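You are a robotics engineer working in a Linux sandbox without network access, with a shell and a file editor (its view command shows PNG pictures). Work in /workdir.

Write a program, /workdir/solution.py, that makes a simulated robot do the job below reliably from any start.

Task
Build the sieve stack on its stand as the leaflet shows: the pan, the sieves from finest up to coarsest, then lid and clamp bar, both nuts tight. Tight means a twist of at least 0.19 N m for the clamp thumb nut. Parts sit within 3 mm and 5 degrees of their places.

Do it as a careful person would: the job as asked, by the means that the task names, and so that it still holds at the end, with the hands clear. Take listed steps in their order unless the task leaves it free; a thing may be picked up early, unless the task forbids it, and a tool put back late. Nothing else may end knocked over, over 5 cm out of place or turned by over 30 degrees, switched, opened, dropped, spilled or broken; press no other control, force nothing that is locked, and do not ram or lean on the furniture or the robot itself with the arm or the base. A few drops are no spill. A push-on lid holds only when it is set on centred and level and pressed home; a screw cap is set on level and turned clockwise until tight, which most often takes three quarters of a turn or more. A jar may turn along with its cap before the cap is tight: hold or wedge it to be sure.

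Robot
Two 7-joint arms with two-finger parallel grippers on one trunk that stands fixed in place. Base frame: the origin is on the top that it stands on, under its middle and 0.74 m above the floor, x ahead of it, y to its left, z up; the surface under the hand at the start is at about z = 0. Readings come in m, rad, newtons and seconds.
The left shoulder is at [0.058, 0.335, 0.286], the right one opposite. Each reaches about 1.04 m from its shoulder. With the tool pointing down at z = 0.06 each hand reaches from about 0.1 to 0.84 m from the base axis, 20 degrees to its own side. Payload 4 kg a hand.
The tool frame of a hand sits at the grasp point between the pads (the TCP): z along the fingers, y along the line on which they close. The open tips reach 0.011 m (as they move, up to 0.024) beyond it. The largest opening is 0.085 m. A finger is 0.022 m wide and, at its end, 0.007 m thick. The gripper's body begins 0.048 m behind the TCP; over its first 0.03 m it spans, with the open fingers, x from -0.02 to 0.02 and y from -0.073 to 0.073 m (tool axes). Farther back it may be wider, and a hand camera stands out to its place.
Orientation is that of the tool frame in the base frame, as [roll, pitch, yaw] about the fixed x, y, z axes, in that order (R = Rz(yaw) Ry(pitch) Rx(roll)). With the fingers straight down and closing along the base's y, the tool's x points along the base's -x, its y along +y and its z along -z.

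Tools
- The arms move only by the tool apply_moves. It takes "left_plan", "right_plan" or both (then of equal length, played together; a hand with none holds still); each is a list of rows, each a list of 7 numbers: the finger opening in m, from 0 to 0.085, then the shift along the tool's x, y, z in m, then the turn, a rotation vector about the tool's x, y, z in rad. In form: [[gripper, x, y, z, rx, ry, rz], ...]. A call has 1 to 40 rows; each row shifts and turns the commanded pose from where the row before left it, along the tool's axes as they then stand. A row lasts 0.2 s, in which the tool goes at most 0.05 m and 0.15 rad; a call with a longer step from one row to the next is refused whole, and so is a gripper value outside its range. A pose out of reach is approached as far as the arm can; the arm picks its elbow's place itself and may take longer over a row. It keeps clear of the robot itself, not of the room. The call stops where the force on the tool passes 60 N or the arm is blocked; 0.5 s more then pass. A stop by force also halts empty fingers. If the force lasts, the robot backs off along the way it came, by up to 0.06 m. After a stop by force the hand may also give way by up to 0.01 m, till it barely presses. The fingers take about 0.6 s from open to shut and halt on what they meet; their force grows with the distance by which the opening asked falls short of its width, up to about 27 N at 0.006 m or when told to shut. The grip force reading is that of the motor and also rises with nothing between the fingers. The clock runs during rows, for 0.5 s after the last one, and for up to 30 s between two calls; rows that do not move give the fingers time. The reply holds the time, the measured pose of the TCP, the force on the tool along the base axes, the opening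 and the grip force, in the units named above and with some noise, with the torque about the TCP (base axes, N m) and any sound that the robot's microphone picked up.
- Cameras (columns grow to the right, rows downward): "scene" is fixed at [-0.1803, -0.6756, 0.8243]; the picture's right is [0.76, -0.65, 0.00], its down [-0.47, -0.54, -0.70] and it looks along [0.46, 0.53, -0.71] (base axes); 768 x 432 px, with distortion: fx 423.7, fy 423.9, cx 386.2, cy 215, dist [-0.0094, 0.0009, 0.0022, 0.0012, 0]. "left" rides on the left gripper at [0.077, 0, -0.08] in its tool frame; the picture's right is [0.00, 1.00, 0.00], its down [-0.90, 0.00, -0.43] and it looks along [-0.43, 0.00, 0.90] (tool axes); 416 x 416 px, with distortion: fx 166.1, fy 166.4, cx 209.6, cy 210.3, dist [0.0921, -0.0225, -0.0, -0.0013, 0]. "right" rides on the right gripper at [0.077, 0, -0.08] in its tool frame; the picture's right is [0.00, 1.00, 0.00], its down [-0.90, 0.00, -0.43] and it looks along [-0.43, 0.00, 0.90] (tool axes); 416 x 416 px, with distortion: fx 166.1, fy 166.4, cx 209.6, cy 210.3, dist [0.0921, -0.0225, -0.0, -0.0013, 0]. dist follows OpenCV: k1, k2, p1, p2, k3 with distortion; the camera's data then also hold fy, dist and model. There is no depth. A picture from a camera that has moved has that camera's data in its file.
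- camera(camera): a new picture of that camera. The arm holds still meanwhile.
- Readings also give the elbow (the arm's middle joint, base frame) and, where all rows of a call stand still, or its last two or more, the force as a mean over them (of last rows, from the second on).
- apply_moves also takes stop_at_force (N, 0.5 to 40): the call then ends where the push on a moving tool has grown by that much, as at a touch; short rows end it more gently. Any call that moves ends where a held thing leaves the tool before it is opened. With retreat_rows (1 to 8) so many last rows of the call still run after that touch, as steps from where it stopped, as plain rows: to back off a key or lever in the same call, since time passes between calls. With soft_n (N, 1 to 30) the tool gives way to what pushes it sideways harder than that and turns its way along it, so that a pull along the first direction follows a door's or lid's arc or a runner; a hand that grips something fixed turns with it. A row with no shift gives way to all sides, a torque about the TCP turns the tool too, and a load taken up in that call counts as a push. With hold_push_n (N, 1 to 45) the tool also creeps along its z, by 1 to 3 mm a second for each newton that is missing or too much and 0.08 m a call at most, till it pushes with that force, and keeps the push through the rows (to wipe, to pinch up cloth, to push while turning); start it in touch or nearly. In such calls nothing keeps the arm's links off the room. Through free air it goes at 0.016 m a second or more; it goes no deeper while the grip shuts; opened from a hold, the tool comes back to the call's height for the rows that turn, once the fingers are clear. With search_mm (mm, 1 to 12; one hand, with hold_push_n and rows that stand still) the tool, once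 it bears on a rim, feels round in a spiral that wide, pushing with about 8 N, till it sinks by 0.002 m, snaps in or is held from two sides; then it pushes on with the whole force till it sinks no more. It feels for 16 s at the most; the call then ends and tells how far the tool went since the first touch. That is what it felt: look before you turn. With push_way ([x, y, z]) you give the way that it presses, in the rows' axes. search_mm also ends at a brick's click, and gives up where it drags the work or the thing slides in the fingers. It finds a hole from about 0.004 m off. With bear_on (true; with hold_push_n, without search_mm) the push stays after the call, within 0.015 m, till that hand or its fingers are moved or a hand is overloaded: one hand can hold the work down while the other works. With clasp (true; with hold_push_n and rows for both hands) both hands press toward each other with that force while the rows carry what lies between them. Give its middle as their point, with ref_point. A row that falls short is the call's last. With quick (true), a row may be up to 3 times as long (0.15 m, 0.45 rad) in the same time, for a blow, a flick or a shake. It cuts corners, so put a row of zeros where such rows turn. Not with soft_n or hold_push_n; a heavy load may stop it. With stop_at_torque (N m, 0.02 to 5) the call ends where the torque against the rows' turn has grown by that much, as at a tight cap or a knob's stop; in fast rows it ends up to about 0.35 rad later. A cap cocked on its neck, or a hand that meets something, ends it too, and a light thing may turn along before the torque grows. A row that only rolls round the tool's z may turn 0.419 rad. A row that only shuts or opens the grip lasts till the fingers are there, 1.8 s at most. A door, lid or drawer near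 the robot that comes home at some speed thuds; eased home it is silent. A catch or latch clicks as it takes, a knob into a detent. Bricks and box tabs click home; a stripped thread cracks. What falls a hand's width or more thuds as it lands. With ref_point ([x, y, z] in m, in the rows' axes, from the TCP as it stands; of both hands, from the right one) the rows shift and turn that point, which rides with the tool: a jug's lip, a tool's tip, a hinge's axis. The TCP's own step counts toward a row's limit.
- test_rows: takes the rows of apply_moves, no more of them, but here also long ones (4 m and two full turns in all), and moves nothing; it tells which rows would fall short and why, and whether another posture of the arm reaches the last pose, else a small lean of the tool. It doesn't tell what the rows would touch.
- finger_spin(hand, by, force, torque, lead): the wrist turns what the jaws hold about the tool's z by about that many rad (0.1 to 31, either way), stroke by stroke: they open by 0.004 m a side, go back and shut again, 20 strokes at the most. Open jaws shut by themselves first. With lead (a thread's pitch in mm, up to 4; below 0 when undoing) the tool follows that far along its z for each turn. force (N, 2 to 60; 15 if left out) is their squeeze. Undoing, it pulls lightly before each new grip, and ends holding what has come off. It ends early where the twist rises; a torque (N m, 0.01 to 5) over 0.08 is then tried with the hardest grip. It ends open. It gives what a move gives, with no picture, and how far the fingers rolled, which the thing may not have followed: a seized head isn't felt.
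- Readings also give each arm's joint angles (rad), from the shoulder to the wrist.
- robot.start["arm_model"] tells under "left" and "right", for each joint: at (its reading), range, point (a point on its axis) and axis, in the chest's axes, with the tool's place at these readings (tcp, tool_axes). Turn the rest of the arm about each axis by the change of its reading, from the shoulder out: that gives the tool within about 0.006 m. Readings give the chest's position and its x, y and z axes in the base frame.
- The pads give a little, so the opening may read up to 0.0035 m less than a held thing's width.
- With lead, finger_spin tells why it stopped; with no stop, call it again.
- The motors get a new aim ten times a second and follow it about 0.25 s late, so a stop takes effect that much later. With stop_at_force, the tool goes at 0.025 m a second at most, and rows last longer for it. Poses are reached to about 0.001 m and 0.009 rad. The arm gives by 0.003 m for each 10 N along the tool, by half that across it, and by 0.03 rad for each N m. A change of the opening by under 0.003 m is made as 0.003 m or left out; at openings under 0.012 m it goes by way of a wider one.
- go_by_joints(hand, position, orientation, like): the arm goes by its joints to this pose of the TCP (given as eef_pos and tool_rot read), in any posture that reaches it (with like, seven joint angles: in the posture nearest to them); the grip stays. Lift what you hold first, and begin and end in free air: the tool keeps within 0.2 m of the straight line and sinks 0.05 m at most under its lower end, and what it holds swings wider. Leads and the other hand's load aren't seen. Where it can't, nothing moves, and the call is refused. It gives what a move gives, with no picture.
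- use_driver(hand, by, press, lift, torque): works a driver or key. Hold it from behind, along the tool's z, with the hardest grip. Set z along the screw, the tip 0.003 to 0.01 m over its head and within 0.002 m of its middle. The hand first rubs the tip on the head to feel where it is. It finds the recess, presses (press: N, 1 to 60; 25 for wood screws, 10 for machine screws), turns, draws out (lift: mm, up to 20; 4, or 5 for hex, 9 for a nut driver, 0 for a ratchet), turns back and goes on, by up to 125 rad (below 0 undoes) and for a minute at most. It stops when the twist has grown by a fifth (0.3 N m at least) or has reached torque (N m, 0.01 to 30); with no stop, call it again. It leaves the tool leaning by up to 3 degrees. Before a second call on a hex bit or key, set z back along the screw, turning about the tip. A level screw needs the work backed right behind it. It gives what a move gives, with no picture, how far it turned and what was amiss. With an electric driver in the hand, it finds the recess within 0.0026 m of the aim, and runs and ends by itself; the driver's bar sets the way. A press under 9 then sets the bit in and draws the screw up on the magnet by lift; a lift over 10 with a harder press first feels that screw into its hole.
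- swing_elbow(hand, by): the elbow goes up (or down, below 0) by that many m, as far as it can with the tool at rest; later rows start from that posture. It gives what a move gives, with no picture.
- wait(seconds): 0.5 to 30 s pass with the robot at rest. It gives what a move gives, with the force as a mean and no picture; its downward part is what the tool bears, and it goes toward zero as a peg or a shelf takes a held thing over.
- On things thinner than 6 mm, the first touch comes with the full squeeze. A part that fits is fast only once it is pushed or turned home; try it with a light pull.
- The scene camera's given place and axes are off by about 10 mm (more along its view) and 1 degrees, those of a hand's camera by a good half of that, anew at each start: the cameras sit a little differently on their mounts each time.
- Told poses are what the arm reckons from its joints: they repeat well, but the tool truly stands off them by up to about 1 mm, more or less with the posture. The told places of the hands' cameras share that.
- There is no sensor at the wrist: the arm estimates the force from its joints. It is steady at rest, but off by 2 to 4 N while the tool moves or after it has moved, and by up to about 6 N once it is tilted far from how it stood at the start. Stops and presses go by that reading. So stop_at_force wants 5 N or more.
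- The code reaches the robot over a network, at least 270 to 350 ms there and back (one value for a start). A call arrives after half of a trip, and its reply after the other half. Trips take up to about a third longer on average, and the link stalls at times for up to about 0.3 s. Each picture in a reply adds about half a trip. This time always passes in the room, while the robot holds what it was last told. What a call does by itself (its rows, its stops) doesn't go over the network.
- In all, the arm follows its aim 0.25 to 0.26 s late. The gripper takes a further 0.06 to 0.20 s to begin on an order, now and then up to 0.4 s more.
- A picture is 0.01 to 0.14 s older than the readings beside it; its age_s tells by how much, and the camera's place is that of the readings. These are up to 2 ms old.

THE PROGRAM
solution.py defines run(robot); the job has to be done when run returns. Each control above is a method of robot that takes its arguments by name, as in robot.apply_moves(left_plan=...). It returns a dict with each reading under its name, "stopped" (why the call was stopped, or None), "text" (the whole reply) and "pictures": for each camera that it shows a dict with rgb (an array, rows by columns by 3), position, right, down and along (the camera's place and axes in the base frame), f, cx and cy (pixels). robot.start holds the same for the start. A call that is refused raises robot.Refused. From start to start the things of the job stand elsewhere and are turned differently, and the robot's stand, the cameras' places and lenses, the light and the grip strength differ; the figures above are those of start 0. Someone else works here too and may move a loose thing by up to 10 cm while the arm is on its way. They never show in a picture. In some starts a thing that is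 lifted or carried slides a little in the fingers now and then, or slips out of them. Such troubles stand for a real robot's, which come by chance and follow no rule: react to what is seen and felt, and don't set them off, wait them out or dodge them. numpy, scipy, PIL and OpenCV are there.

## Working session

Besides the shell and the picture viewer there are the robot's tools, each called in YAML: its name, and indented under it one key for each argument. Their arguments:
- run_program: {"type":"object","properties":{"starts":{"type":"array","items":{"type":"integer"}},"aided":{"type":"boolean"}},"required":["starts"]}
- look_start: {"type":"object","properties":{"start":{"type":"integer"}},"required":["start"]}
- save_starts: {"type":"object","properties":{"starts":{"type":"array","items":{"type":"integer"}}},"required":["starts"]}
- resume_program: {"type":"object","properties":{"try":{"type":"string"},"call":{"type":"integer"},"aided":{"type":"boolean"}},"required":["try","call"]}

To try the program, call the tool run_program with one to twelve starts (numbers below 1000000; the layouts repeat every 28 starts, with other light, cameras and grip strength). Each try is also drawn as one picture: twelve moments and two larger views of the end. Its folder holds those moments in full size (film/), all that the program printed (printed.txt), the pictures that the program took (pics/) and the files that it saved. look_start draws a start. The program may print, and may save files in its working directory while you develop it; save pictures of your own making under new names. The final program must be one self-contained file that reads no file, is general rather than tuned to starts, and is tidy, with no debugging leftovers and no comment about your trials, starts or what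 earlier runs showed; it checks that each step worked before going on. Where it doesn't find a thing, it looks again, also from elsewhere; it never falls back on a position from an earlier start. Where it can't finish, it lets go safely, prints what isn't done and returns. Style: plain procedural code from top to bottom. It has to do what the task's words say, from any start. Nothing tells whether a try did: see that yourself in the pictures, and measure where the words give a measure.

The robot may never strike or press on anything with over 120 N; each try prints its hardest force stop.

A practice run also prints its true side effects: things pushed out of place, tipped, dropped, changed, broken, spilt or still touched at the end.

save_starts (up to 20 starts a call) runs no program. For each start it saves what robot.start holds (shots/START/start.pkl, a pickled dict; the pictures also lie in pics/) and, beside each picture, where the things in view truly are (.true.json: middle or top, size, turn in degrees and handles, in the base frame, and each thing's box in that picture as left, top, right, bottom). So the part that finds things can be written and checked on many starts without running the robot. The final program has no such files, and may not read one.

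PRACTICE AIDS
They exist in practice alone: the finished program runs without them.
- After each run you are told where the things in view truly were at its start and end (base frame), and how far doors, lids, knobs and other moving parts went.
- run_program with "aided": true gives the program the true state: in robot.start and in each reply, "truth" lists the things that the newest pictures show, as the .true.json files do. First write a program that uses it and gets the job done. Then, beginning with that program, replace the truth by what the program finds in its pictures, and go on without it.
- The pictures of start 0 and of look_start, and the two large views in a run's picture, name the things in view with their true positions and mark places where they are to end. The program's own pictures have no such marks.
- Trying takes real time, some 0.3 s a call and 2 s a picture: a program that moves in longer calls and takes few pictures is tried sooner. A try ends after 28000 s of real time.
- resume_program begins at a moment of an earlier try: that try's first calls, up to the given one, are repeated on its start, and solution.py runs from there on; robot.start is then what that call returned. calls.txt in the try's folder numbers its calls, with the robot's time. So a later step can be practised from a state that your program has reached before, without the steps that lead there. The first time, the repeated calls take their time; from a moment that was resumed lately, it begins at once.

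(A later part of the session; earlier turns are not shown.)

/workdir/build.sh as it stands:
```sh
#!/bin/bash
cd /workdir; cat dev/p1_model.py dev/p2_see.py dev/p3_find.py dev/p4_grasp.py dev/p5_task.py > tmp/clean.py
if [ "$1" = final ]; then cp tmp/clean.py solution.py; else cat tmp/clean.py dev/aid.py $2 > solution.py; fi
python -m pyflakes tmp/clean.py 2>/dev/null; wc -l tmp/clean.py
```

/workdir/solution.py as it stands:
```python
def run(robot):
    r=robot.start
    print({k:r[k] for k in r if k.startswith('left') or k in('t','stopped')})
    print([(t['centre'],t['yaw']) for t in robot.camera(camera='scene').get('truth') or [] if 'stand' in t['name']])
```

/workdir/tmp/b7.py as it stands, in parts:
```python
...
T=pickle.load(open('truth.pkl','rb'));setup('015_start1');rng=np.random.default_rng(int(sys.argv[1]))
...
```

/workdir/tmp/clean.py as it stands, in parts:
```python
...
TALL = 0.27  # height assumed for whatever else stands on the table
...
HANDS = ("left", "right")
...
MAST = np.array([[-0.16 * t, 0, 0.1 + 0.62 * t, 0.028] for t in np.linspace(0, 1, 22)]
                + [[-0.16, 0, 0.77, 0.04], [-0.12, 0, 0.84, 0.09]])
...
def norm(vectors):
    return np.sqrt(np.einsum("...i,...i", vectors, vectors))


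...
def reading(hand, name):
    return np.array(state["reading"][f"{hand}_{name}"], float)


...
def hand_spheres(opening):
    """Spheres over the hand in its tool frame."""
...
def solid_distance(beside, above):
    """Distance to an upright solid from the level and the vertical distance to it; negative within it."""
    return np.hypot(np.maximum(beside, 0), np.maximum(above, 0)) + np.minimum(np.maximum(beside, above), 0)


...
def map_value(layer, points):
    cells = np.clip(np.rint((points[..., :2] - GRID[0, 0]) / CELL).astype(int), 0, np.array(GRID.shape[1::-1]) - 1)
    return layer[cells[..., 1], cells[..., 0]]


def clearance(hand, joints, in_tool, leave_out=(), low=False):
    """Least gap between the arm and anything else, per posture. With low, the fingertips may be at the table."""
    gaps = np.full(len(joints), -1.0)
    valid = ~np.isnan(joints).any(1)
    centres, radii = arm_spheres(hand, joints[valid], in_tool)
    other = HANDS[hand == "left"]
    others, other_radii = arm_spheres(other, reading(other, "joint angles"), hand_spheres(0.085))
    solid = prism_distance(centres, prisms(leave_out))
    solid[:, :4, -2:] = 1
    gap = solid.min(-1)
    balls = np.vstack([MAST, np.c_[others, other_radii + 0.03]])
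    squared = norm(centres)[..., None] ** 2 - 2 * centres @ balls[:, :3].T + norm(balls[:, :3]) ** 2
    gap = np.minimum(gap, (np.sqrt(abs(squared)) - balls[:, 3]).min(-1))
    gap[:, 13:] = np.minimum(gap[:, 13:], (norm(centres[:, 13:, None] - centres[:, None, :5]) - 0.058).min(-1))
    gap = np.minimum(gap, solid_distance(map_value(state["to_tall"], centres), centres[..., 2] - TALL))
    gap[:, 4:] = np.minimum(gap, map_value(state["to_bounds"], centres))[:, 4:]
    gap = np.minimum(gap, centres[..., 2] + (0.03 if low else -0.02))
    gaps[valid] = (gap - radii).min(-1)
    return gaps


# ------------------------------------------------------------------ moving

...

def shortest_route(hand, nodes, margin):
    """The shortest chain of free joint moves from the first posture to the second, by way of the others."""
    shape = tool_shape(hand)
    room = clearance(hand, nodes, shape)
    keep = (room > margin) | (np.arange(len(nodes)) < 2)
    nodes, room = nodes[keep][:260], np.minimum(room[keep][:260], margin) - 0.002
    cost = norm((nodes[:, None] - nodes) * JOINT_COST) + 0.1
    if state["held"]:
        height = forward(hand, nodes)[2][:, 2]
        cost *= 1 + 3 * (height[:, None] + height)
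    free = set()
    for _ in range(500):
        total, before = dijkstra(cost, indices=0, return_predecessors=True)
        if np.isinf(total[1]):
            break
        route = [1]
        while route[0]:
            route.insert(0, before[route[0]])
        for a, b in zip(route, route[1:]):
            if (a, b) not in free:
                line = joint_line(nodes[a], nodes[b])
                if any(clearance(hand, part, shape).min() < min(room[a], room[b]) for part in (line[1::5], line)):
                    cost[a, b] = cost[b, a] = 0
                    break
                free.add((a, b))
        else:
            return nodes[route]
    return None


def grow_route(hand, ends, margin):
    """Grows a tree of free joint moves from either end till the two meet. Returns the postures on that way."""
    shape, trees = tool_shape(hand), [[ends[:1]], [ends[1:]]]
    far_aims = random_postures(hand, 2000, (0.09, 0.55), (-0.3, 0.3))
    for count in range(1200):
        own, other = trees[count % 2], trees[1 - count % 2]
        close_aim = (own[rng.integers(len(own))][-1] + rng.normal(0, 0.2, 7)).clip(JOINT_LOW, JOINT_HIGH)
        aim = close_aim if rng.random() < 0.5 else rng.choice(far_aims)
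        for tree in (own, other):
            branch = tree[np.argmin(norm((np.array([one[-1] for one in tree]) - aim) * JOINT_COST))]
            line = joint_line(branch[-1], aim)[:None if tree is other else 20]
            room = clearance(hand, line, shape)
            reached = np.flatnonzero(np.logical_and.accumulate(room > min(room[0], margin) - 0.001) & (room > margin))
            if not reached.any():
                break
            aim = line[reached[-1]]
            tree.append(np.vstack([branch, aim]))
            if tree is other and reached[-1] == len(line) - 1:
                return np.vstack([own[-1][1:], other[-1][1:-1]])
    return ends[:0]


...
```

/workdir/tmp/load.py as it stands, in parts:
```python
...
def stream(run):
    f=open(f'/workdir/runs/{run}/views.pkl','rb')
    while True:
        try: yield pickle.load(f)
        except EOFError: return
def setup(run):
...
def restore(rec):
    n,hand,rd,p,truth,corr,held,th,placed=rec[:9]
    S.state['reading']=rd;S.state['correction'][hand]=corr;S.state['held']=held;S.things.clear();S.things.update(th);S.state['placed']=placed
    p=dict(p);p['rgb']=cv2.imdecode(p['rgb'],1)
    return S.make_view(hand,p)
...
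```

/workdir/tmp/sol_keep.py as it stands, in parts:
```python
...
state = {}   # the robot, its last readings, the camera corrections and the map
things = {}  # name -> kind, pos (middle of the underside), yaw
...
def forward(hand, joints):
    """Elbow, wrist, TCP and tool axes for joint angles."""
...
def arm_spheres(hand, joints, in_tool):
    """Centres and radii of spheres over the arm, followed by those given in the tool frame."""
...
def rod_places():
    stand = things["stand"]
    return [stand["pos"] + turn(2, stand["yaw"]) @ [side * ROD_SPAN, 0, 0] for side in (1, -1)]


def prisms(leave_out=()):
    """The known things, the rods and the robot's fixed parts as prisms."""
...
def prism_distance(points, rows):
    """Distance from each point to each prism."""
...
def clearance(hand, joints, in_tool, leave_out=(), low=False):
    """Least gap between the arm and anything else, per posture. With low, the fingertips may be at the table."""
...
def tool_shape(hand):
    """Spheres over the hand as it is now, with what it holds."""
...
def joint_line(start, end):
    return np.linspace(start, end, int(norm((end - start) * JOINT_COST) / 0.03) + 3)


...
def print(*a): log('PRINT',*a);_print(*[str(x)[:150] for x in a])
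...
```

resume_program:
  try: "023_start30"
  call: 233
  aided: true

```text
start 30: the program ran to its end; ended at 522 s after 1 calls; force stops 0; side effects: ss sieve3 is still touched; picture: runs/026_start30/film.png
truly, at the start (base frame, m): sieve stand middle [0.406, -0.004, 0.117], turned -85.0 degrees; receiver pan middle [0.452, -0.507, 0.014], turned 173.0 degrees; small test sieve middle [0.196, 0.171, 0.014], turned -96.0 degrees; small test sieve middle [0.41, -0.342, 0.014], turned -109.0 degrees; small test sieve middle [0.234, 0.332, 0.014], turned -108.0 degrees; small test sieve middle [0.209, -0.242, 0.014], turned -167.0 degrees; small test sieve middle [0.53, 0.37, 0.014], turned -31.0 degrees; small test sieve middle [0.233, -0.405, 0.014], turned 141.0 degrees; small test sieve middle [0.4, 0.219, 0.014], turned -90.0 degrees; small test sieve middle [0.433, -0.194, 0.014], turned -84.0 degrees; sieve lid middle [0.241, 0.487, 0.016], turned 115.0 degrees; clamp bar middle [0.26, -0.028, 0.006], turned -87.0 degrees; clamp thumb nut middle [0.193, -0.006, 0.008], turned 57.0 degrees; clamp thumb nut middle [0.141, 0.01, 0.008], turned -175.0 degrees; leaflet middle [0.628, -0.203, 0.133], turned -90.0 degrees
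truly, at the end (base frame, m): sieve stand middle [0.457, 0.048, 0.117], turned -45.0 degrees; receiver pan middle [0.372, -0.238, 0.032], turned -56.0 degrees; small test sieve middle [0.484, 0.274, 0.027], turned 12.0 degrees; small test sieve middle [0.295, -0.316, 0.014], turned -56.0 degrees; small test sieve middle [0.166, 0.457, 0.019], turned -99.0 degrees; small test sieve middle [0.488, -0.063, 0.126], turned -81.0 degrees; small test sieve middle [0.531, 0.371, 0.014], turned -31.0 degrees; small test sieve middle [0.232, -0.406, 0.014], turned 141.0 degrees; small test sieve middle [0.4, 0.219, 0.014], turned -90.0 degrees; small test sieve middle [0.434, -0.194, 0.014], turned -84.0 degrees; sieve lid middle [0.241, 0.487, 0.016], turned 115.0 degrees; clamp bar middle [0.26, -0.028, 0.006], turned -87.0 degrees; clamp thumb nut middle [0.193, -0.006, 0.008], turned 57.0 degrees; clamp thumb nut middle [0.141, 0.01, 0.008], turned -175.0 degrees; leaflet middle [0.65, -0.206, 0.133], turned -96.0 degrees
{'stopped': None, 't': 521.4, 'left_eef_pos': [0.454, -0.0245, 0.1478], 'left_tool_rot': [3.13, 0.012, 0.761], 'left_ft_force': [-3.3, -9.2, -0.1], 'left_moment': [-0.23, -0.04, -0.61], 'left_gripper_width': 0.004, 'left_grasp_force': 37.7, 'left_joint angles': [0.724, 0.658, 0.003, 1.454, -0.017, 1.019, -1.473], 'left_elbow': [0.2559, 0.164, 0.6188]}
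[([0.457, 0.048, 0.117], -45.0)]
```

```bash
cd /workdir; cp tmp/sol_keep.py solution.py; cd tmp; python - <<'E'
from load import *
run='023_start30';setup(run)
for rec in stream(run):
    if rec[0]==141: v=restore(rec);break
pos,rot=v['tool'];o=S.things.pop('orange')
S.state['held']=dict(hand='left',kind='ring',name='orange',width=.004,offset=np.array([0,.0515,.0368]),axes=rot.T);S.state['opening']['left']=0
sh=S.tool_shape('left')
a=np.array([1.21, 0.513, -0.038, 1.403, 0.023, 1.229, -0.463])
b=np.array([0.724, 0.658, 0.003, 1.454, -0.017, 1.019, -1.473])
line=S.joint_line(a,b);c=S.clearance('left',line,sh);print(c)
_,_,p,R=S.forward('left',line);print(np.c_[p,p+R@S.state['held']['offset']][::2])
print(S.rod_places())
cen,rad=S.arm_spheres('left',b[None],sh);d=S.prism_distance(cen[0],S.prisms())-rad[:,None];i,j=np.unravel_index(d.argmin(),d.shape);print(i,j,d.min(),cen[0][i],S.prisms()[j],len(rad))
E
```

```text
[ 0.0814  0.0913  0.1011  0.1082  0.0984  0.0886  0.0743  0.0612  0.0495  0.0401  0.0337  0.0209  0.0062 -0.0082 -0.0167 -0.0124 -0.0166 -0.0096 -0.0139 -0.0067 -0.002
 -0.0145]
[[ 0.2268 -0.1427  0.2367  0.1904 -0.1789  0.1997]
 [ 0.2503 -0.1374  0.2283  0.2195 -0.1787  0.1914]
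 [ 0.2737 -0.1308  0.2198  0.2492 -0.1762  0.1831]
 [ 0.2968 -0.1229  0.2114  0.2792 -0.1714  0.1747]
 [ 0.3196 -0.1137  0.2029  0.3093 -0.1643  0.1663]
 [ 0.342  -0.1032  0.1944  0.3392 -0.1548  0.1579]
 [ 0.364  -0.0914  0.1859  0.3688 -0.143   0.1495]
 [ 0.3854 -0.0784  0.1773  0.3977 -0.1287  0.141 ]
 [ 0.4062 -0.0641  0.1688  0.4258 -0.1122  0.1325]
 [ 0.4264 -0.0486  0.1602  0.4527 -0.0934  0.124 ]
 [ 0.4457 -0.032   0.1517  0.4783 -0.0724  0.1155]]
[array([0.3986, 0.0837, 0.    ]), array([ 0.4137, -0.0916,  0.    ])]
0 17 -0.03882148681839835 [0.1082 0.2874 0.369 ] [0.06  0.33  0.    0.    0.    0.062 0.    0.35 ] 48
```

```bash
cd /workdir; cat tmp/b7.py; python - <<'E'
p='dev/p1_model.py';s=open(p).read()
old=s[s.index("def clearance(hand"):s.index("# ------------------------------------------------------------------ moving")]
new='''def gaps_around(hand, joints, in_tool, leave_out=(), low=False):
    """Per posture, the arm's least gaps to known solids and to what the map rules out, the table included.

    With low, the fingertips may be at the table."""
    gaps = np.full((len(joints), 2), -1.0)
    valid = ~np.isnan(joints).any(1)
    centres, radii = arm_spheres(hand, joints[valid], in_tool)
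    other = HANDS[hand == "left"]
    others, other_radii = arm_spheres(other, reading(other, "joint angles"), hand_spheres(0.085))
    solid = prism_distance(centres, prisms(leave_out))
    solid[:, :4, -2:] = 1
    balls = np.vstack([MAST, np.c_[others, other_radii + 0.03]])
    squared = norm(centres)[..., None] ** 2 - 2 * centres @ balls[:, :3].T + norm(balls[:, :3]) ** 2
    solid = np.minimum(solid.min(-1), (np.sqrt(abs(squared)) - balls[:, 3]).min(-1))
    solid[:, 13:] = np.minimum(solid[:, 13:], (norm(centres[:, 13:, None] - centres[:, None, :5]) - 0.058).min(-1))
    mapped = solid_distance(map_value(state["to_tall"], centres), centres[..., 2] - TALL)
    mapped[:, 4:] = np.minimum(mapped, map_value(state["to_bounds"], centres))[:, 4:]
    mapped = np.minimum(mapped, centres[..., 2] + (0.03 if low else -0.02))
    gaps[valid] = np.c_[(solid - radii).min(-1), (mapped - radii).min(-1)]
    return gaps


def clearance(hand, joints, in_tool, leave_out=(), low=False):
    return gaps_around(hand, joints, in_tool, leave_out, low).min(1)


'''
s=s.replace(old,new)
s=s.replace('''def shortest_route(hand, nodes, margin):''','''def keeps_clear(gaps, margin):
    """Per posture of a move: whether its gaps are over margin, or at least no narrower than they have been."""
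    return (gaps > np.minimum(np.maximum.accumulate(gaps), margin) - 0.002).all(1)


def free_move(hand, line, shape, margin):
    """Whether a move keeps its margin, except while it leaves a tight start or enters a tight end."""
    gaps = gaps_around(hand, line, shape)
    return all((keeps_clear(gap, margin) | keeps_clear(gap[::-1], margin)[::-1]).all() for gap in gaps.T[..., None])


def shortest_route(hand, nodes, margin):''')
s=s.replace('''    room = clearance(hand, nodes, shape)
    keep = (room > margin) | (np.arange(len(nodes)) < 2)
    nodes, room = nodes[keep][:260], np.minimum(room[keep][:260], margin) - 0.002
''','''    nodes = nodes[(clearance(hand, nodes, shape) > margin) | (np.arange(len(nodes)) < 2)][:260]
''')
s=s.replace('''                if any(clearance(hand, part, shape).min() < min(room[a], room[b]) for part in (line[1::5], line)):
''','''                if not all(free_move(hand, part, shape, margin) for part in (line[[*range(0, len(line), 5), -1]], line)):
''')
s=s.replace('''            room = clearance(hand, line, shape)
            reached = np.flatnonzero(np.logical_and.accumulate(room > min(room[0], margin) - 0.001) & (room > margin))
''','''            gaps = gaps_around(hand, line, shape)
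            reached = np.flatnonzero(np.logical_and.accumulate(keeps_clear(gaps, margin)) & (gaps > margin).all(1))
''')
open(p,'w').write(s)
E
./build.sh dev; awk 'length>120' tmp/clean.py
```

```text
from load import *
import time
T=pickle.load(open('truth.pkl','rb'));setup('015_start1');rng=np.random.default_rng(int(sys.argv[1]))
S.state['reading']=dict(S.state['reading'])
for h in S.HANDS: S.state['reading'][h+'_joint angles']=S.PARKED;S.state['reading'][h+'_gripper_width']=.03
class Done(Exception): pass
def pu(name,way): raise Done(way)
S.pick_up=pu
def status(name,puts):
    picks=S.pickings(name)
    if not picks: return 'NOPICK',None
    pairs=S.pair_up(picks,puts);t='' if picks[0]['roomy'] else 'tight'
    if pairs: return t,pairs[0][0]
    try: S.hand_over(name,picks,puts)
    except Done as d: return 'ho'+t,d.args[0]
    except RuntimeError: return 'NOHO',None
for L in map(int,sys.argv[1:]):
    t0=time.time();t=T[L];S.things.clear();S.state['placed']=[]
    for n,(p,y) in t.items():
        if n!='leaflet': S.things[n]=dict(kind=S.kind_of(n),pos=np.r_[p,0],yaw=y)
    p,y=t['leaflet'];G=S.level_points(S.GRID,.01)
    S.state['to_tall']=S.signed_distance(S.prism_distance(G,np.array([[*p,y,.11,.06,0,0,1]]))[...,0]<0)
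    side=L in(1,7,11,16,18,22,26,27)
    P=np.array([v[0] for v in t.values()])
    box=(S.GRID[...,1]<.45)&(S.GRID[...,1]>-.45)&(S.GRID[...,0]>-.25)&(S.GRID[...,0]<1.05) if side else (S.GRID[...,0]<p[0]+.13)&(S.GRID[...,0]>-.15)&(abs(S.GRID[...,1])<.72)
    S.state['to_table']=S.signed_distance(box);S.state['to_bounds']=-S.state['to_table']
    out=[]
    for n in S.ORDER:
        puts=S.placings(n)
        if not puts or not puts[0]['roomy']: out.append(f'{n}:PUT{len(puts)}')
        s,w=status(n,puts)
        if s or w['lean']: out.append(f"{n}:{s}{w['lean'] if w else ''}")
        home=S.things[n]['pos'].copy()
        for _ in range(20):
            q=home+S.turn(2,rng.uniform(0,7))@[rng.uniform(.04,.1),0,0];k=S.kind_of(n)
            pts=q+[0,0,.005]+(np.linspace(-.086,.086,7)[:,None]*S.turn(2,S.things[n]['yaw'])[:,0] if k=='bar' else np.zeros((1,3)))
            r={'bar':.02,'nut':.013}.get(k,.053)
            if S.prism_distance(pts,S.prisms([n])).min()>r+.01 and min(S.map_value(S.state['to_tall'],pts).min(),S.map_value(S.state['to_bounds'],pts).min())>r+.01:
                S.things[n]['pos']=q;s,w=status(n,puts)
                if s.isupper() or 'tight' in s: out.append(f"[moved {n} {q[:2].round(2)} {s}]")
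                break
        S.things[n].update(pos=S.seat_of(n),yaw=S.things['stand']['yaw']);S.state['placed'].append(n)
    for n in S.NUTS:
        W=[w for w in S.best_ways(n,S.things[n]['pos'],S.ALL_ROUND,.045,S.state['placed']+['rods']) if w['lean']==0 and abs(w['joints'][6])<.6]
        if not W: out.append('NOSPIN '+n)
    print(L,*out,f'{time.time()-t0:.0f}s',flush=True)
1738 tmp/clean.py
                if not all(free_move(hand, part, shape, margin) for part in (line[[*range(0, len(line), 5), -1]], line)):
```

```bash
cd /workdir && ls && cat build.sh && wc -l dev/*.py
```

```text
build.sh
dev
dev_bak3
dev_bak4
dev_bak5
pics
runs
shots
solution.py
start0
tmp
#!/bin/bash
cd /workdir; cat dev/p1_model.py dev/p2_see.py dev/p3_find.py dev/p4_grasp.py dev/p5_task.py > tmp/clean.py
if [ "$1" = final ]; then cp tmp/clean.py solution.py; else cat tmp/clean.py dev/aid.py $2 > solution.py; fi
python -m pyflakes tmp/clean.py 2>/dev/null; wc -l tmp/clean.py
    89 dev/aid.py
    82 dev/aid0.py
    42 dev/aid1.py
    29 dev/ex2.py
    20 dev/ex3.py
     9 dev/ex4.py
    28 dev/ex5.py
   106 dev/exlib.py
   401 dev/p1_model.py
   150 dev/p2_see.py
   404 dev/p3_find.py
    90 dev/p4_grasp.py
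   693 dev/p5_task.py
    15 dev/res1.py
    29 dev/res2.py
    47 dev/res3.py
    32 dev/vis0.py
  2266 total
```

```bash
cd /workdir && cat dev/p1_model.py
```

```text
"""Builds the sieve stack on its stand: pan, sieves from fine to coarse, lid, clamp bar and both nuts."""
import cv2
import numpy as np
from scipy.ndimage import distance_transform_edt, gaussian_filter1d, map_coordinates
from scipy.optimize import least_squares, linear_sum_assignment, minimize
from scipy.sparse.csgraph import dijkstra
from scipy.spatial.transform import Rotation

# ------------------------------------------------------------------ the parts (m)

SIEVES = ["purple", "yellow", "blue", "orange", "black", "green", "white", "red"]  # leaflet: finest first
RINGS = ["pan"] + SIEVES
NUTS = ["first nut", "second nut"]
ORDER = RINGS + ["lid", "bar"] + NUTS

RING_OUT, RING_IN, RING_TOP, RING_STEP = 0.053, 0.050, 0.027, 0.020
PLATE_TOP, SEAT_TOP, SEAT_OUT, SEAT_IN = 0.014, 0.018, 0.058, 0.051
ROD_SPAN, ROD_TOP, THREAD_TOP, THREAD_PITCH = 0.088, 0.234, 0.222, 0.00125
LID_TOP, BAR_TOP, NUT_TOP, NUT_OUT = 0.010, 0.012, 0.016, 0.013
TWIST, LEAST_TWIST = 0.3, 0.22  # N m, with a reserve over the 0.19 asked for
TALL = 0.27  # height assumed for whatever else stands on the table

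# Outline of each kind as a prism: half length, half width, corner radius, height.
OUTLINE = {"ring": (0, 0, RING_OUT, RING_TOP), "lid": (0, 0, RING_OUT, 0.032), "nut": (0, 0, NUT_OUT, NUT_TOP),
           "bar": (0.104, 0.018, 0, BAR_TOP), "stand": (0.105, 0.07, 0, SEAT_TOP)}

# ------------------------------------------------------------------ the robot (m, rad)

HANDS = ("left", "right")
SHOULDER = {"left": np.array([0.06, 0.33, 0.2858]), "right": np.array([0.06, -0.33, 0.2858])}
SIGNS = {"left": np.array([-1, 1, 1, 1, 1, 1, 1.0]), "right": np.array([1, 1, -1, 1, -1, 1, -1.0])}
UPPER_ARM, FOREARM, WRIST_TO_TCP = 0.4208, 0.3143, 0.3095
JOINT_LOW = np.array([-2.85, -2.05, -2.8, 0.3, -2.8, -1.95, -2.65])  # ranges, less a reserve
JOINT_HIGH = np.array([2.85, 2.05, 2.8, 2.47, 2.8, 1.97, 2.65])
JOINT_COST = np.array([1, 1, 0.6, 0.8, 0.5, 0.6, 0.25])
PARKED = np.array([0, -0.12, 0, 0.95, 0, 1.45, 0])
FINGER_TIP = 0.024
UP = np.array([0, 0, 1.0])

# Spheres (x, y, z, radius) that cover the hand in its tool frame, and the trunk in the base frame.
PALM = np.array([[0, 0, -0.075, 0.03], [0, 0, -0.105, 0.04], [0, 0, -0.14, 0.04], [0, 0, -0.175, 0.045],
                 [0, 0, -0.215, 0.048], [0, 0, -0.26, 0.052], [-0.036, 0, -0.10, 0.025], [0.055, 0, -0.10, 0.02],
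                 [0.082, 0, -0.097, 0.025], [0.052, 0.028, -0.152, 0.022], [0.052, -0.028, -0.152, 0.022]])
MAST = np.array([[-0.16 * t, 0, 0.1 + 0.62 * t, 0.028] for t in np.linspace(0, 1, 22)]
                + [[-0.16, 0, 0.77, 0.04], [-0.12, 0, 0.84, 0.09]])
# Prisms: x, y, yaw, half length, half width, corner radius, bottom, top.
TRUNK = [[-0.016, 0, 0, 0.096, 0.033, 0, 0.07, 0.112], [0, 0, 0, 0, 0, 0.046, 0, 0.08]]

# ------------------------------------------------------------------ the map of the table

CELL = 0.0025
GRID = np.stack(np.meshgrid(np.arange(-0.5, 1.3, CELL), np.arange(-1.0, 1.0, CELL)), -1).astype(np.float32)

state = {}   # the robot, its last readings, the camera corrections and the map
things = {}  # name -> kind, pos (middle of the underside), yaw
rng = np.random.default_rng(1)


# ------------------------------------------------------------------ kinematics

def turn(axis, angle):
    """Rotation matrices about one coordinate axis."""
    i, j = (axis + 1) % 3, (axis + 2) % 3
    rot = np.zeros(np.shape(angle) + (3, 3))
    rot[..., axis, axis] = 1
    rot[..., i, i] = rot[..., j, j] = np.cos(angle)
    rot[..., j, i] = np.sin(angle)
    rot[..., i, j] = -np.sin(angle)
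    return rot


def wrap(angle, period=2 * np.pi):
    return (angle + period / 2) % period - period / 2


def norm(vectors):
    return np.sqrt(np.einsum("...i,...i", vectors, vectors))


def yaw_of(axes):
    return np.arctan2(axes[1, 0], axes[0, 0])


def pointing_down(yaw, lean=0.0):
    """Tool axes with the camera's side toward yaw, leaning about the closing line."""
    return turn(2, yaw) @ turn(0, np.pi) @ turn(1, lean)


def forward(hand, joints):
    """Elbow, wrist, TCP and tool axes for joint angles."""
    q = np.moveaxis(joints * SIGNS[hand], -1, 0)
    rot = turn(2, q[0]) @ turn(1, q[1])
    elbow = SHOULDER[hand] + UPPER_ARM * rot[..., 2]
    rot = rot @ turn(2, q[2]) @ turn(1, q[3])
    wrist = elbow + FOREARM * rot[..., 2]
    rot = rot @ turn(2, q[4]) @ turn(1, q[5]) @ turn(2, q[6] + np.pi)
    return elbow, wrist, wrist + WRIST_TO_TCP * rot[..., 2], rot


def inverse(hand, pos, rot, swivel):
    """Joint angles for tool poses, the elbow swung from upright by swivel; NaN where out of reach."""
    reach = pos - WRIST_TO_TCP * rot[..., 2] - SHOULDER[hand]
    length = norm(reach)[..., None]
    way = reach / length
    above = UP - way[..., 2:] * way
    above /= norm(above)[..., None]
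    along = np.minimum((length ** 2 + UPPER_ARM ** 2 - FOREARM ** 2) / (2 * length), UPPER_ARM)
    swivel = np.asarray(swivel)[..., None]
    elbow = along * way + np.sqrt(UPPER_ARM ** 2 - along ** 2) * (np.cos(swivel) * above
                                                                 + np.sin(swivel) * np.cross(above, way))
    ahead = np.where(np.einsum("...i,...i", elbow[..., :2], way[..., :2]) < 0, -1, 1)
    q1 = np.arctan2(ahead * elbow[..., 1], ahead * elbow[..., 0])
    q2 = ahead * np.arccos(elbow[..., 2] / UPPER_ARM)
    frame = turn(2, q1) @ turn(1, q2)
    fore = np.einsum("...ji,...j->...i", frame, reach - elbow)
    q3 = np.arctan2(fore[..., 1], fore[..., 0])
    q4 = np.arccos(np.clip((length[..., 0] ** 2 - UPPER_ARM ** 2 - FOREARM ** 2) / (2 * UPPER_ARM * FOREARM), -1, 1))
    rest = np.swapaxes(frame @ turn(2, q3) @ turn(1, q4), -1, -2) @ rot
    q5, q6 = np.arctan2(rest[..., 1, 2], rest[..., 0, 2]), np.arccos(np.clip(rest[..., 2, 2], -1, 1))
    joints = np.stack([q1, q2, q3, q4, q5, q6, np.arctan2(-rest[..., 2, 1], rest[..., 2, 0])], -1) * SIGNS[hand]
    joints[((joints < JOINT_LOW) | (joints > JOINT_HIGH)).any(-1)] = np.nan
    return joints


def reading(hand, name):
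    return np.array(state["reading"][f"{hand}_{name}"], float)


def read_pose(hand):
    return reading(hand, "eef_pos"), Rotation.from_euler("xyz", reading(hand, "tool_rot")).as_matrix()


def tool_pose(hand):
    """Where the tool is: by the camera's place if it hasn't moved since a picture, else by the readings."""
    return state["pictured"].get(hand) or read_pose(hand)


def posture(hand):
    """The arm's joint angles, trimmed so that the simple arm model gives the measured tool pose."""
    joints = reading(hand, "joint angles")
    pos, rot = tool_pose(hand)
    for _ in range(3):
        _, _, trial_pos, trial_rot = forward(hand, joints + np.vstack([np.zeros(7), 1e-4 * np.eye(7)]))
        miss = np.hstack([trial_pos - pos, 0.3 * Rotation.from_matrix(trial_rot @ rot.T).as_rotvec()])
        joints = joints - np.linalg.lstsq((miss[1:] - miss[0]).T / 1e-4, miss[0], rcond=0.02)[0]
    return joints


# ------------------------------------------------------------------ free space

def hand_spheres(opening):
    """Spheres over the hand in its tool frame."""
    half, tip = opening / 2, FINGER_TIP - 0.007
    finger = np.array([[0.005, half + 0.003, tip, 0.007], [-0.005, half + 0.003, tip, 0.007],
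                       [0, half + 0.006, -0.005, 0.014], [0, 0.7 * half + 0.022, -0.026, 0.018],
                       [0, 0.25 * half + 0.044, -0.05, 0.021], [0, 0.048, -0.076, 0.024]])
    return np.vstack([finger, finger * [1, -1, 1, 1], PALM])


def load_spheres(kind, offset, axes):
    """Spheres over a held part that lies at offset and axes in the tool frame."""
    if kind == "bar":
        local, radius = np.linspace([-0.09, 0, 0.006], [0.09, 0, 0.006], 9), 0.021
    elif kind == "nut":
        local, radius = np.array([[0, 0, 0.008]]), 0.014
    else:
        local, radius = turn(2, np.arange(12) * np.pi / 6) @ [0.04, 0, 0.0135], 0.017
    return np.c_[offset + local @ axes.T, np.full(len(local), radius)]


def arm_spheres(hand, joints, in_tool):
    """Centres and radii of spheres over the arm, followed by those given in the tool frame."""
    elbow, wrist, pos, rot = (part[..., None, :] for part in forward(hand, joints))
    links = [SHOULDER[hand] + (elbow - SHOULDER[hand]) * np.linspace(0.25, 1, 7)[:, None],
             elbow + (wrist - elbow) * np.linspace(1 / 6, 1, 6)[:, None],
             pos + np.swapaxes(rot[..., 0, :] @ in_tool[:, :3].T, -1, -2)]
    return np.concatenate(links, -2), np.r_[np.full(13, 0.058), in_tool[:, 3]]


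def rod_places():
    stand = things["stand"]
    return [stand["pos"] + turn(2, stand["yaw"]) @ [side * ROD_SPAN, 0, 0] for side in (1, -1)]


def prisms(leave_out=()):
    """The known things, the rods and the robot's fixed parts as prisms."""
    rows = [[*thing["pos"][:2], thing["yaw"], *OUTLINE[thing["kind"]][:3], 0,
             thing["pos"][2] + OUTLINE[thing["kind"]][3]] for name, thing in things.items() if name not in leave_out]
    if "stand" in things and "rods" not in leave_out:
        rows += [[*rod[:2], 0, 0, 0, 0.005, 0, ROD_TOP] for rod in rod_places()]
    return np.array(rows + TRUNK + [[*SHOULDER[hand][:2], 0, 0, 0, 0.062, 0, 0.35] for hand in HANDS])


def solid_distance(beside, above):
    """Distance to an upright solid from the level and the vertical distance to it; negative within it."""
    return np.hypot(np.maximum(beside, 0), np.maximum(above, 0)) + np.minimum(np.maximum(beside, above), 0)


def prism_distance(points, rows):
    """Distance from each point to each prism."""
    x, y, yaw, half_x, half_y, radius, bottom, top = rows.T
    dx, dy, z = points[..., :1] - x, points[..., 1:2] - y, points[..., 2:]
    level = np.hypot(np.maximum(abs(dx * np.cos(yaw) + dy * np.sin(yaw)) - half_x, 0),
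                     np.maximum(abs(dy * np.cos(yaw) - dx * np.sin(yaw)) - half_y, 0)) - radius
    return solid_distance(level, np.maximum(z - top, bottom - z))


def map_value(layer, points):
    cells = np.clip(np.rint((points[..., :2] - GRID[0, 0]) / CELL).astype(int), 0, np.array(GRID.shape[1::-1]) - 1)
    return layer[cells[..., 1], cells[..., 0]]


def gaps_around(hand, joints, in_tool, leave_out=(), low=False):
    """Per posture, the arm's least gaps to known solids and to what the map rules out, the table included.

    With low, the fingertips may be at the table."""
    gaps = np.full((len(joints), 2), -1.0)
    valid = ~np.isnan(joints).any(1)
    centres, radii = arm_spheres(hand, joints[valid], in_tool)
    other = HANDS[hand == "left"]
    others, other_radii = arm_spheres(other, reading(other, "joint angles"), hand_spheres(0.085))
    solid = prism_distance(centres, prisms(leave_out))
    solid[:, :4, -2:] = 1
    balls = np.vstack([MAST, np.c_[others, other_radii + 0.03]])
    squared = norm(centres)[..., None] ** 2 - 2 * centres @ balls[:, :3].T + norm(balls[:, :3]) ** 2
    solid = np.minimum(solid.min(-1), (np.sqrt(abs(squared)) - balls[:, 3]).min(-1))
    solid[:, 13:] = np.minimum(solid[:, 13:], (norm(centres[:, 13:, None] - centres[:, None, :5]) - 0.058).min(-1))
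    mapped = solid_distance(map_value(state["to_tall"], centres), centres[..., 2] - TALL)
    mapped[:, 4:] = np.minimum(mapped, map_value(state["to_bounds"], centres))[:, 4:]
    mapped = np.minimum(mapped, centres[..., 2] + (0.03 if low else -0.02))
    gaps[valid] = np.c_[(solid - radii).min(-1), (mapped - radii).min(-1)]
    return gaps


def clearance(hand, joints, in_tool, leave_out=(), low=False):
    return gaps_around(hand, joints, in_tool, leave_out, low).min(1)


# ------------------------------------------------------------------ moving

def tool_shape(hand):
    """Spheres over the hand as it is now, with what it holds."""
    spheres = hand_spheres(max(state["opening"][hand], float(reading(hand, "gripper_width"))))
    held = state["held"]
    if held and held["hand"] == hand:
        spheres = np.vstack([spheres, load_spheres(held["kind"], held["offset"], held["axes"])])
    return spheres


def random_postures(hand, count, heights, lean):
    """Postures all round the shoulder with the tool pointing down, within ranges of height and lean."""
    bearing, radius = rng.uniform(-2.7, 2.7, count), rng.uniform(0.15, 0.75, count)
    pos = np.c_[SHOULDER[hand][:2] + radius[:, None] * np.c_[np.cos(bearing), np.sin(bearing)],
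                rng.uniform(*heights, count)]
    rot = pointing_down(rng.uniform(-np.pi, np.pi, count), rng.uniform(*lean, count))
    joints = inverse(hand, pos, rot, rng.normal(0, 0.15, count))
    return joints[~np.isnan(joints).any(1)]


def joint_line(start, end):
    return np.linspace(start, end, int(norm((end - start) * JOINT_COST) / 0.03) + 3)


def keeps_clear(gaps, margin):
    """Per posture of a move: whether its gaps are over margin, or at least no narrower than they have been."""
    return (gaps > np.minimum(np.maximum.accumulate(gaps), margin) - 0.002).all(1)


def free_move(hand, line, shape, margin):
    """Whether a move keeps its margin, except while it leaves a tight start or enters a tight end."""
    gaps = gaps_around(hand, line, shape)
    return all((keeps_clear(gap, margin) | keeps_clear(gap[::-1], margin)[::-1]).all() for gap in gaps.T[..., None])


def shortest_route(hand, nodes, margin):
    """The shortest chain of free joint moves from the first posture to the second, by way of the others."""
    shape = tool_shape(hand)
    nodes = nodes[(clearance(hand, nodes, shape) > margin) | (np.arange(len(nodes)) < 2)][:260]
    cost = norm((nodes[:, None] - nodes) * JOINT_COST) + 0.1
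    if state["held"]:
        height = forward(hand, nodes)[2][:, 2]
        cost *= 1 + 3 * (height[:, None] + height)
    free = set()
    for _ in range(500):
        total, before = dijkstra(cost, indices=0, return_predecessors=True)
        if np.isinf(total[1]):
            break
        route = [1]
        while route[0]:
            route.insert(0, before[route[0]])
        for a, b in zip(route, route[1:]):
            if (a, b) not in free:
                line = joint_line(nodes[a], nodes[b])
                if not all(free_move(hand, part, shape, margin) for part in (line[[*range(0, len(line), 5), -1]], line)):
                    cost[a, b] = cost[b, a] = 0
                    break
                free.add((a, b))
        else:
            return nodes[route]
    return None


def grow_route(hand, ends, margin):
    """Grows a tree of free joint moves from either end till the two meet. Returns the postures on that way."""
    shape, trees = tool_shape(hand), [[ends[:1]], [ends[1:]]]
    far_aims = random_postures(hand, 2000, (0.09, 0.55), (-0.3, 0.3))
    for count in range(1200):
        own, other = trees[count % 2], trees[1 - count % 2]
        close_aim = (own[rng.integers(len(own))][-1] + rng.normal(0, 0.2, 7)).clip(JOINT_LOW, JOINT_HIGH)
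        aim = close_aim if rng.random() < 0.5 else rng.choice(far_aims)
        for tree in (own, other):
            branch = tree[np.argmin(norm((np.array([one[-1] for one in tree]) - aim) * JOINT_COST))]
            line = joint_line(branch[-1], aim)[:None if tree is other else 20]
            gaps = gaps_around(hand, line, shape)
            reached = np.flatnonzero(np.logical_and.accumulate(keeps_clear(gaps, margin)) & (gaps > margin).all(1))
            if not reached.any():
                break
            aim = line[reached[-1]]
            tree.append(np.vstack([branch, aim]))
            if tree is other and reached[-1] == len(line) - 1:
                return np.vstack([own[-1][1:], other[-1][1:-1]])
    return ends[:0]


def find_route(hand, goal):
    """Postures from the present one to goal, with free straight joint moves between them; None if there are none."""
    ends = np.array([posture(hand), goal])
    _, _, pos, rot = forward(hand, ends)
    raised = [inverse(hand, pos + height * UP, rot, 0.0) for height in (0.04, 0.08, 0.14, 0.2, 0.26)]
    drawn_in = [ends + part * (np.array([0, -0.15, 0, 1.6, 0, 1.7, 0]) - ends) * [0, 1, 0, 1, 0, 1, 0]
                for part in (0.3, 0.6, 1)]
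    for count, margin, grow in ((150, 0.015, False), (1200, 0.015, False), (60, 0.015, True), (60, 0.009, True)):
        extra = random_postures(hand, count, (0.09, 0.55), (0, 0))
        extra[:, 6] = rng.uniform(ends[:, 6].min() - 0.6, ends[:, 6].max() + 0.6, len(extra)).clip(-2.6, 2.6)
        grown = grow_route(hand, ends, margin) if grow else ends[:0]
        route = shortest_route(hand, np.vstack([ends, grown, *raised, *drawn_in, extra]), margin)
        if route is not None:
            return route
    return None


def command(control, **arguments):
    """Calls one of the robot's controls and keeps its readings. Returns why it stopped early, if it did."""
    try:
        state["reading"] = getattr(state["robot"], control)(**arguments)
    except state["robot"].Refused as refusal:
        raise RuntimeError(f"{control} was refused: {refusal}")
    state["pictured"] = {}
    return state["reading"]["stopped"]


def check_hold(hand):
    held = state["held"]
    if held and held["hand"] == hand and reading(hand, "gripper_width") < 0.4 * held["width"]:
        raise RuntimeError(f"the {held['name']} slipped out of the fingers")


def travel(hand, goal):
    """Brings the arm to the goal posture, around everything that is known."""
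    route = find_route(hand, goal)
    if route is None:
        raise RuntimeError(f"no free way for the {hand} arm")
    for start, end in zip(route, route[1:]):
        steps = int(np.ceil(abs((end - start) * [1, 1, 1, 1, 1, 1, 0.4]).max() / 0.6))
        for joints in np.linspace(start, end, steps + 1)[1:]:
            _, _, pos, rot = forward(hand, joints)
            stop = command("go_by_joints", hand=hand, position=pos.tolist(), like=joints.tolist(),
                           orientation=Rotation.from_matrix(rot).as_euler("xyz").tolist())
            check_hold(hand)
            if stop:
                raise RuntimeError(f"the {hand} arm was stopped: {stop}")


def move(hand, pos, rot=None, step=0.03, **options):
    """Moves the tool on a straight line. Returns why it stopped early, if it did."""
    start_pos, axes = tool_pose(hand)
    spin = np.zeros(3) if rot is None else Rotation.from_matrix(axes.T @ rot).as_rotvec()
    count = min(38, int(max(norm(pos - start_pos) / step, norm(spin) / 0.1)) + 1)
    rows = []
    for _ in range(count):
        rows.append([state["opening"][hand], *((pos - start_pos) @ axes / count).tolist(), *(spin / count).tolist()])
        axes = axes @ Rotation.from_rotvec(spin / count).as_matrix()
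    stop = command("apply_moves", **{f"{hand}_plan": rows}, **options)
    check_hold(hand)
    return stop


def rise(hand, height):
    move(hand, tool_pose(hand)[0] + height * UP)


def set_fingers(hand, opening):
    """Opens or shuts the fingers. Returns the width at which they halt."""
    state["opening"][hand] = opening
    command("apply_moves", **{f"{hand}_plan": [[opening, 0, 0, 0, 0, 0, 0]]})
    return float(reading(hand, "gripper_width"))


def park(hand):
    if abs(reading(hand, "joint angles") - PARKED).max() > 0.15:
        travel(hand, PARKED)
```

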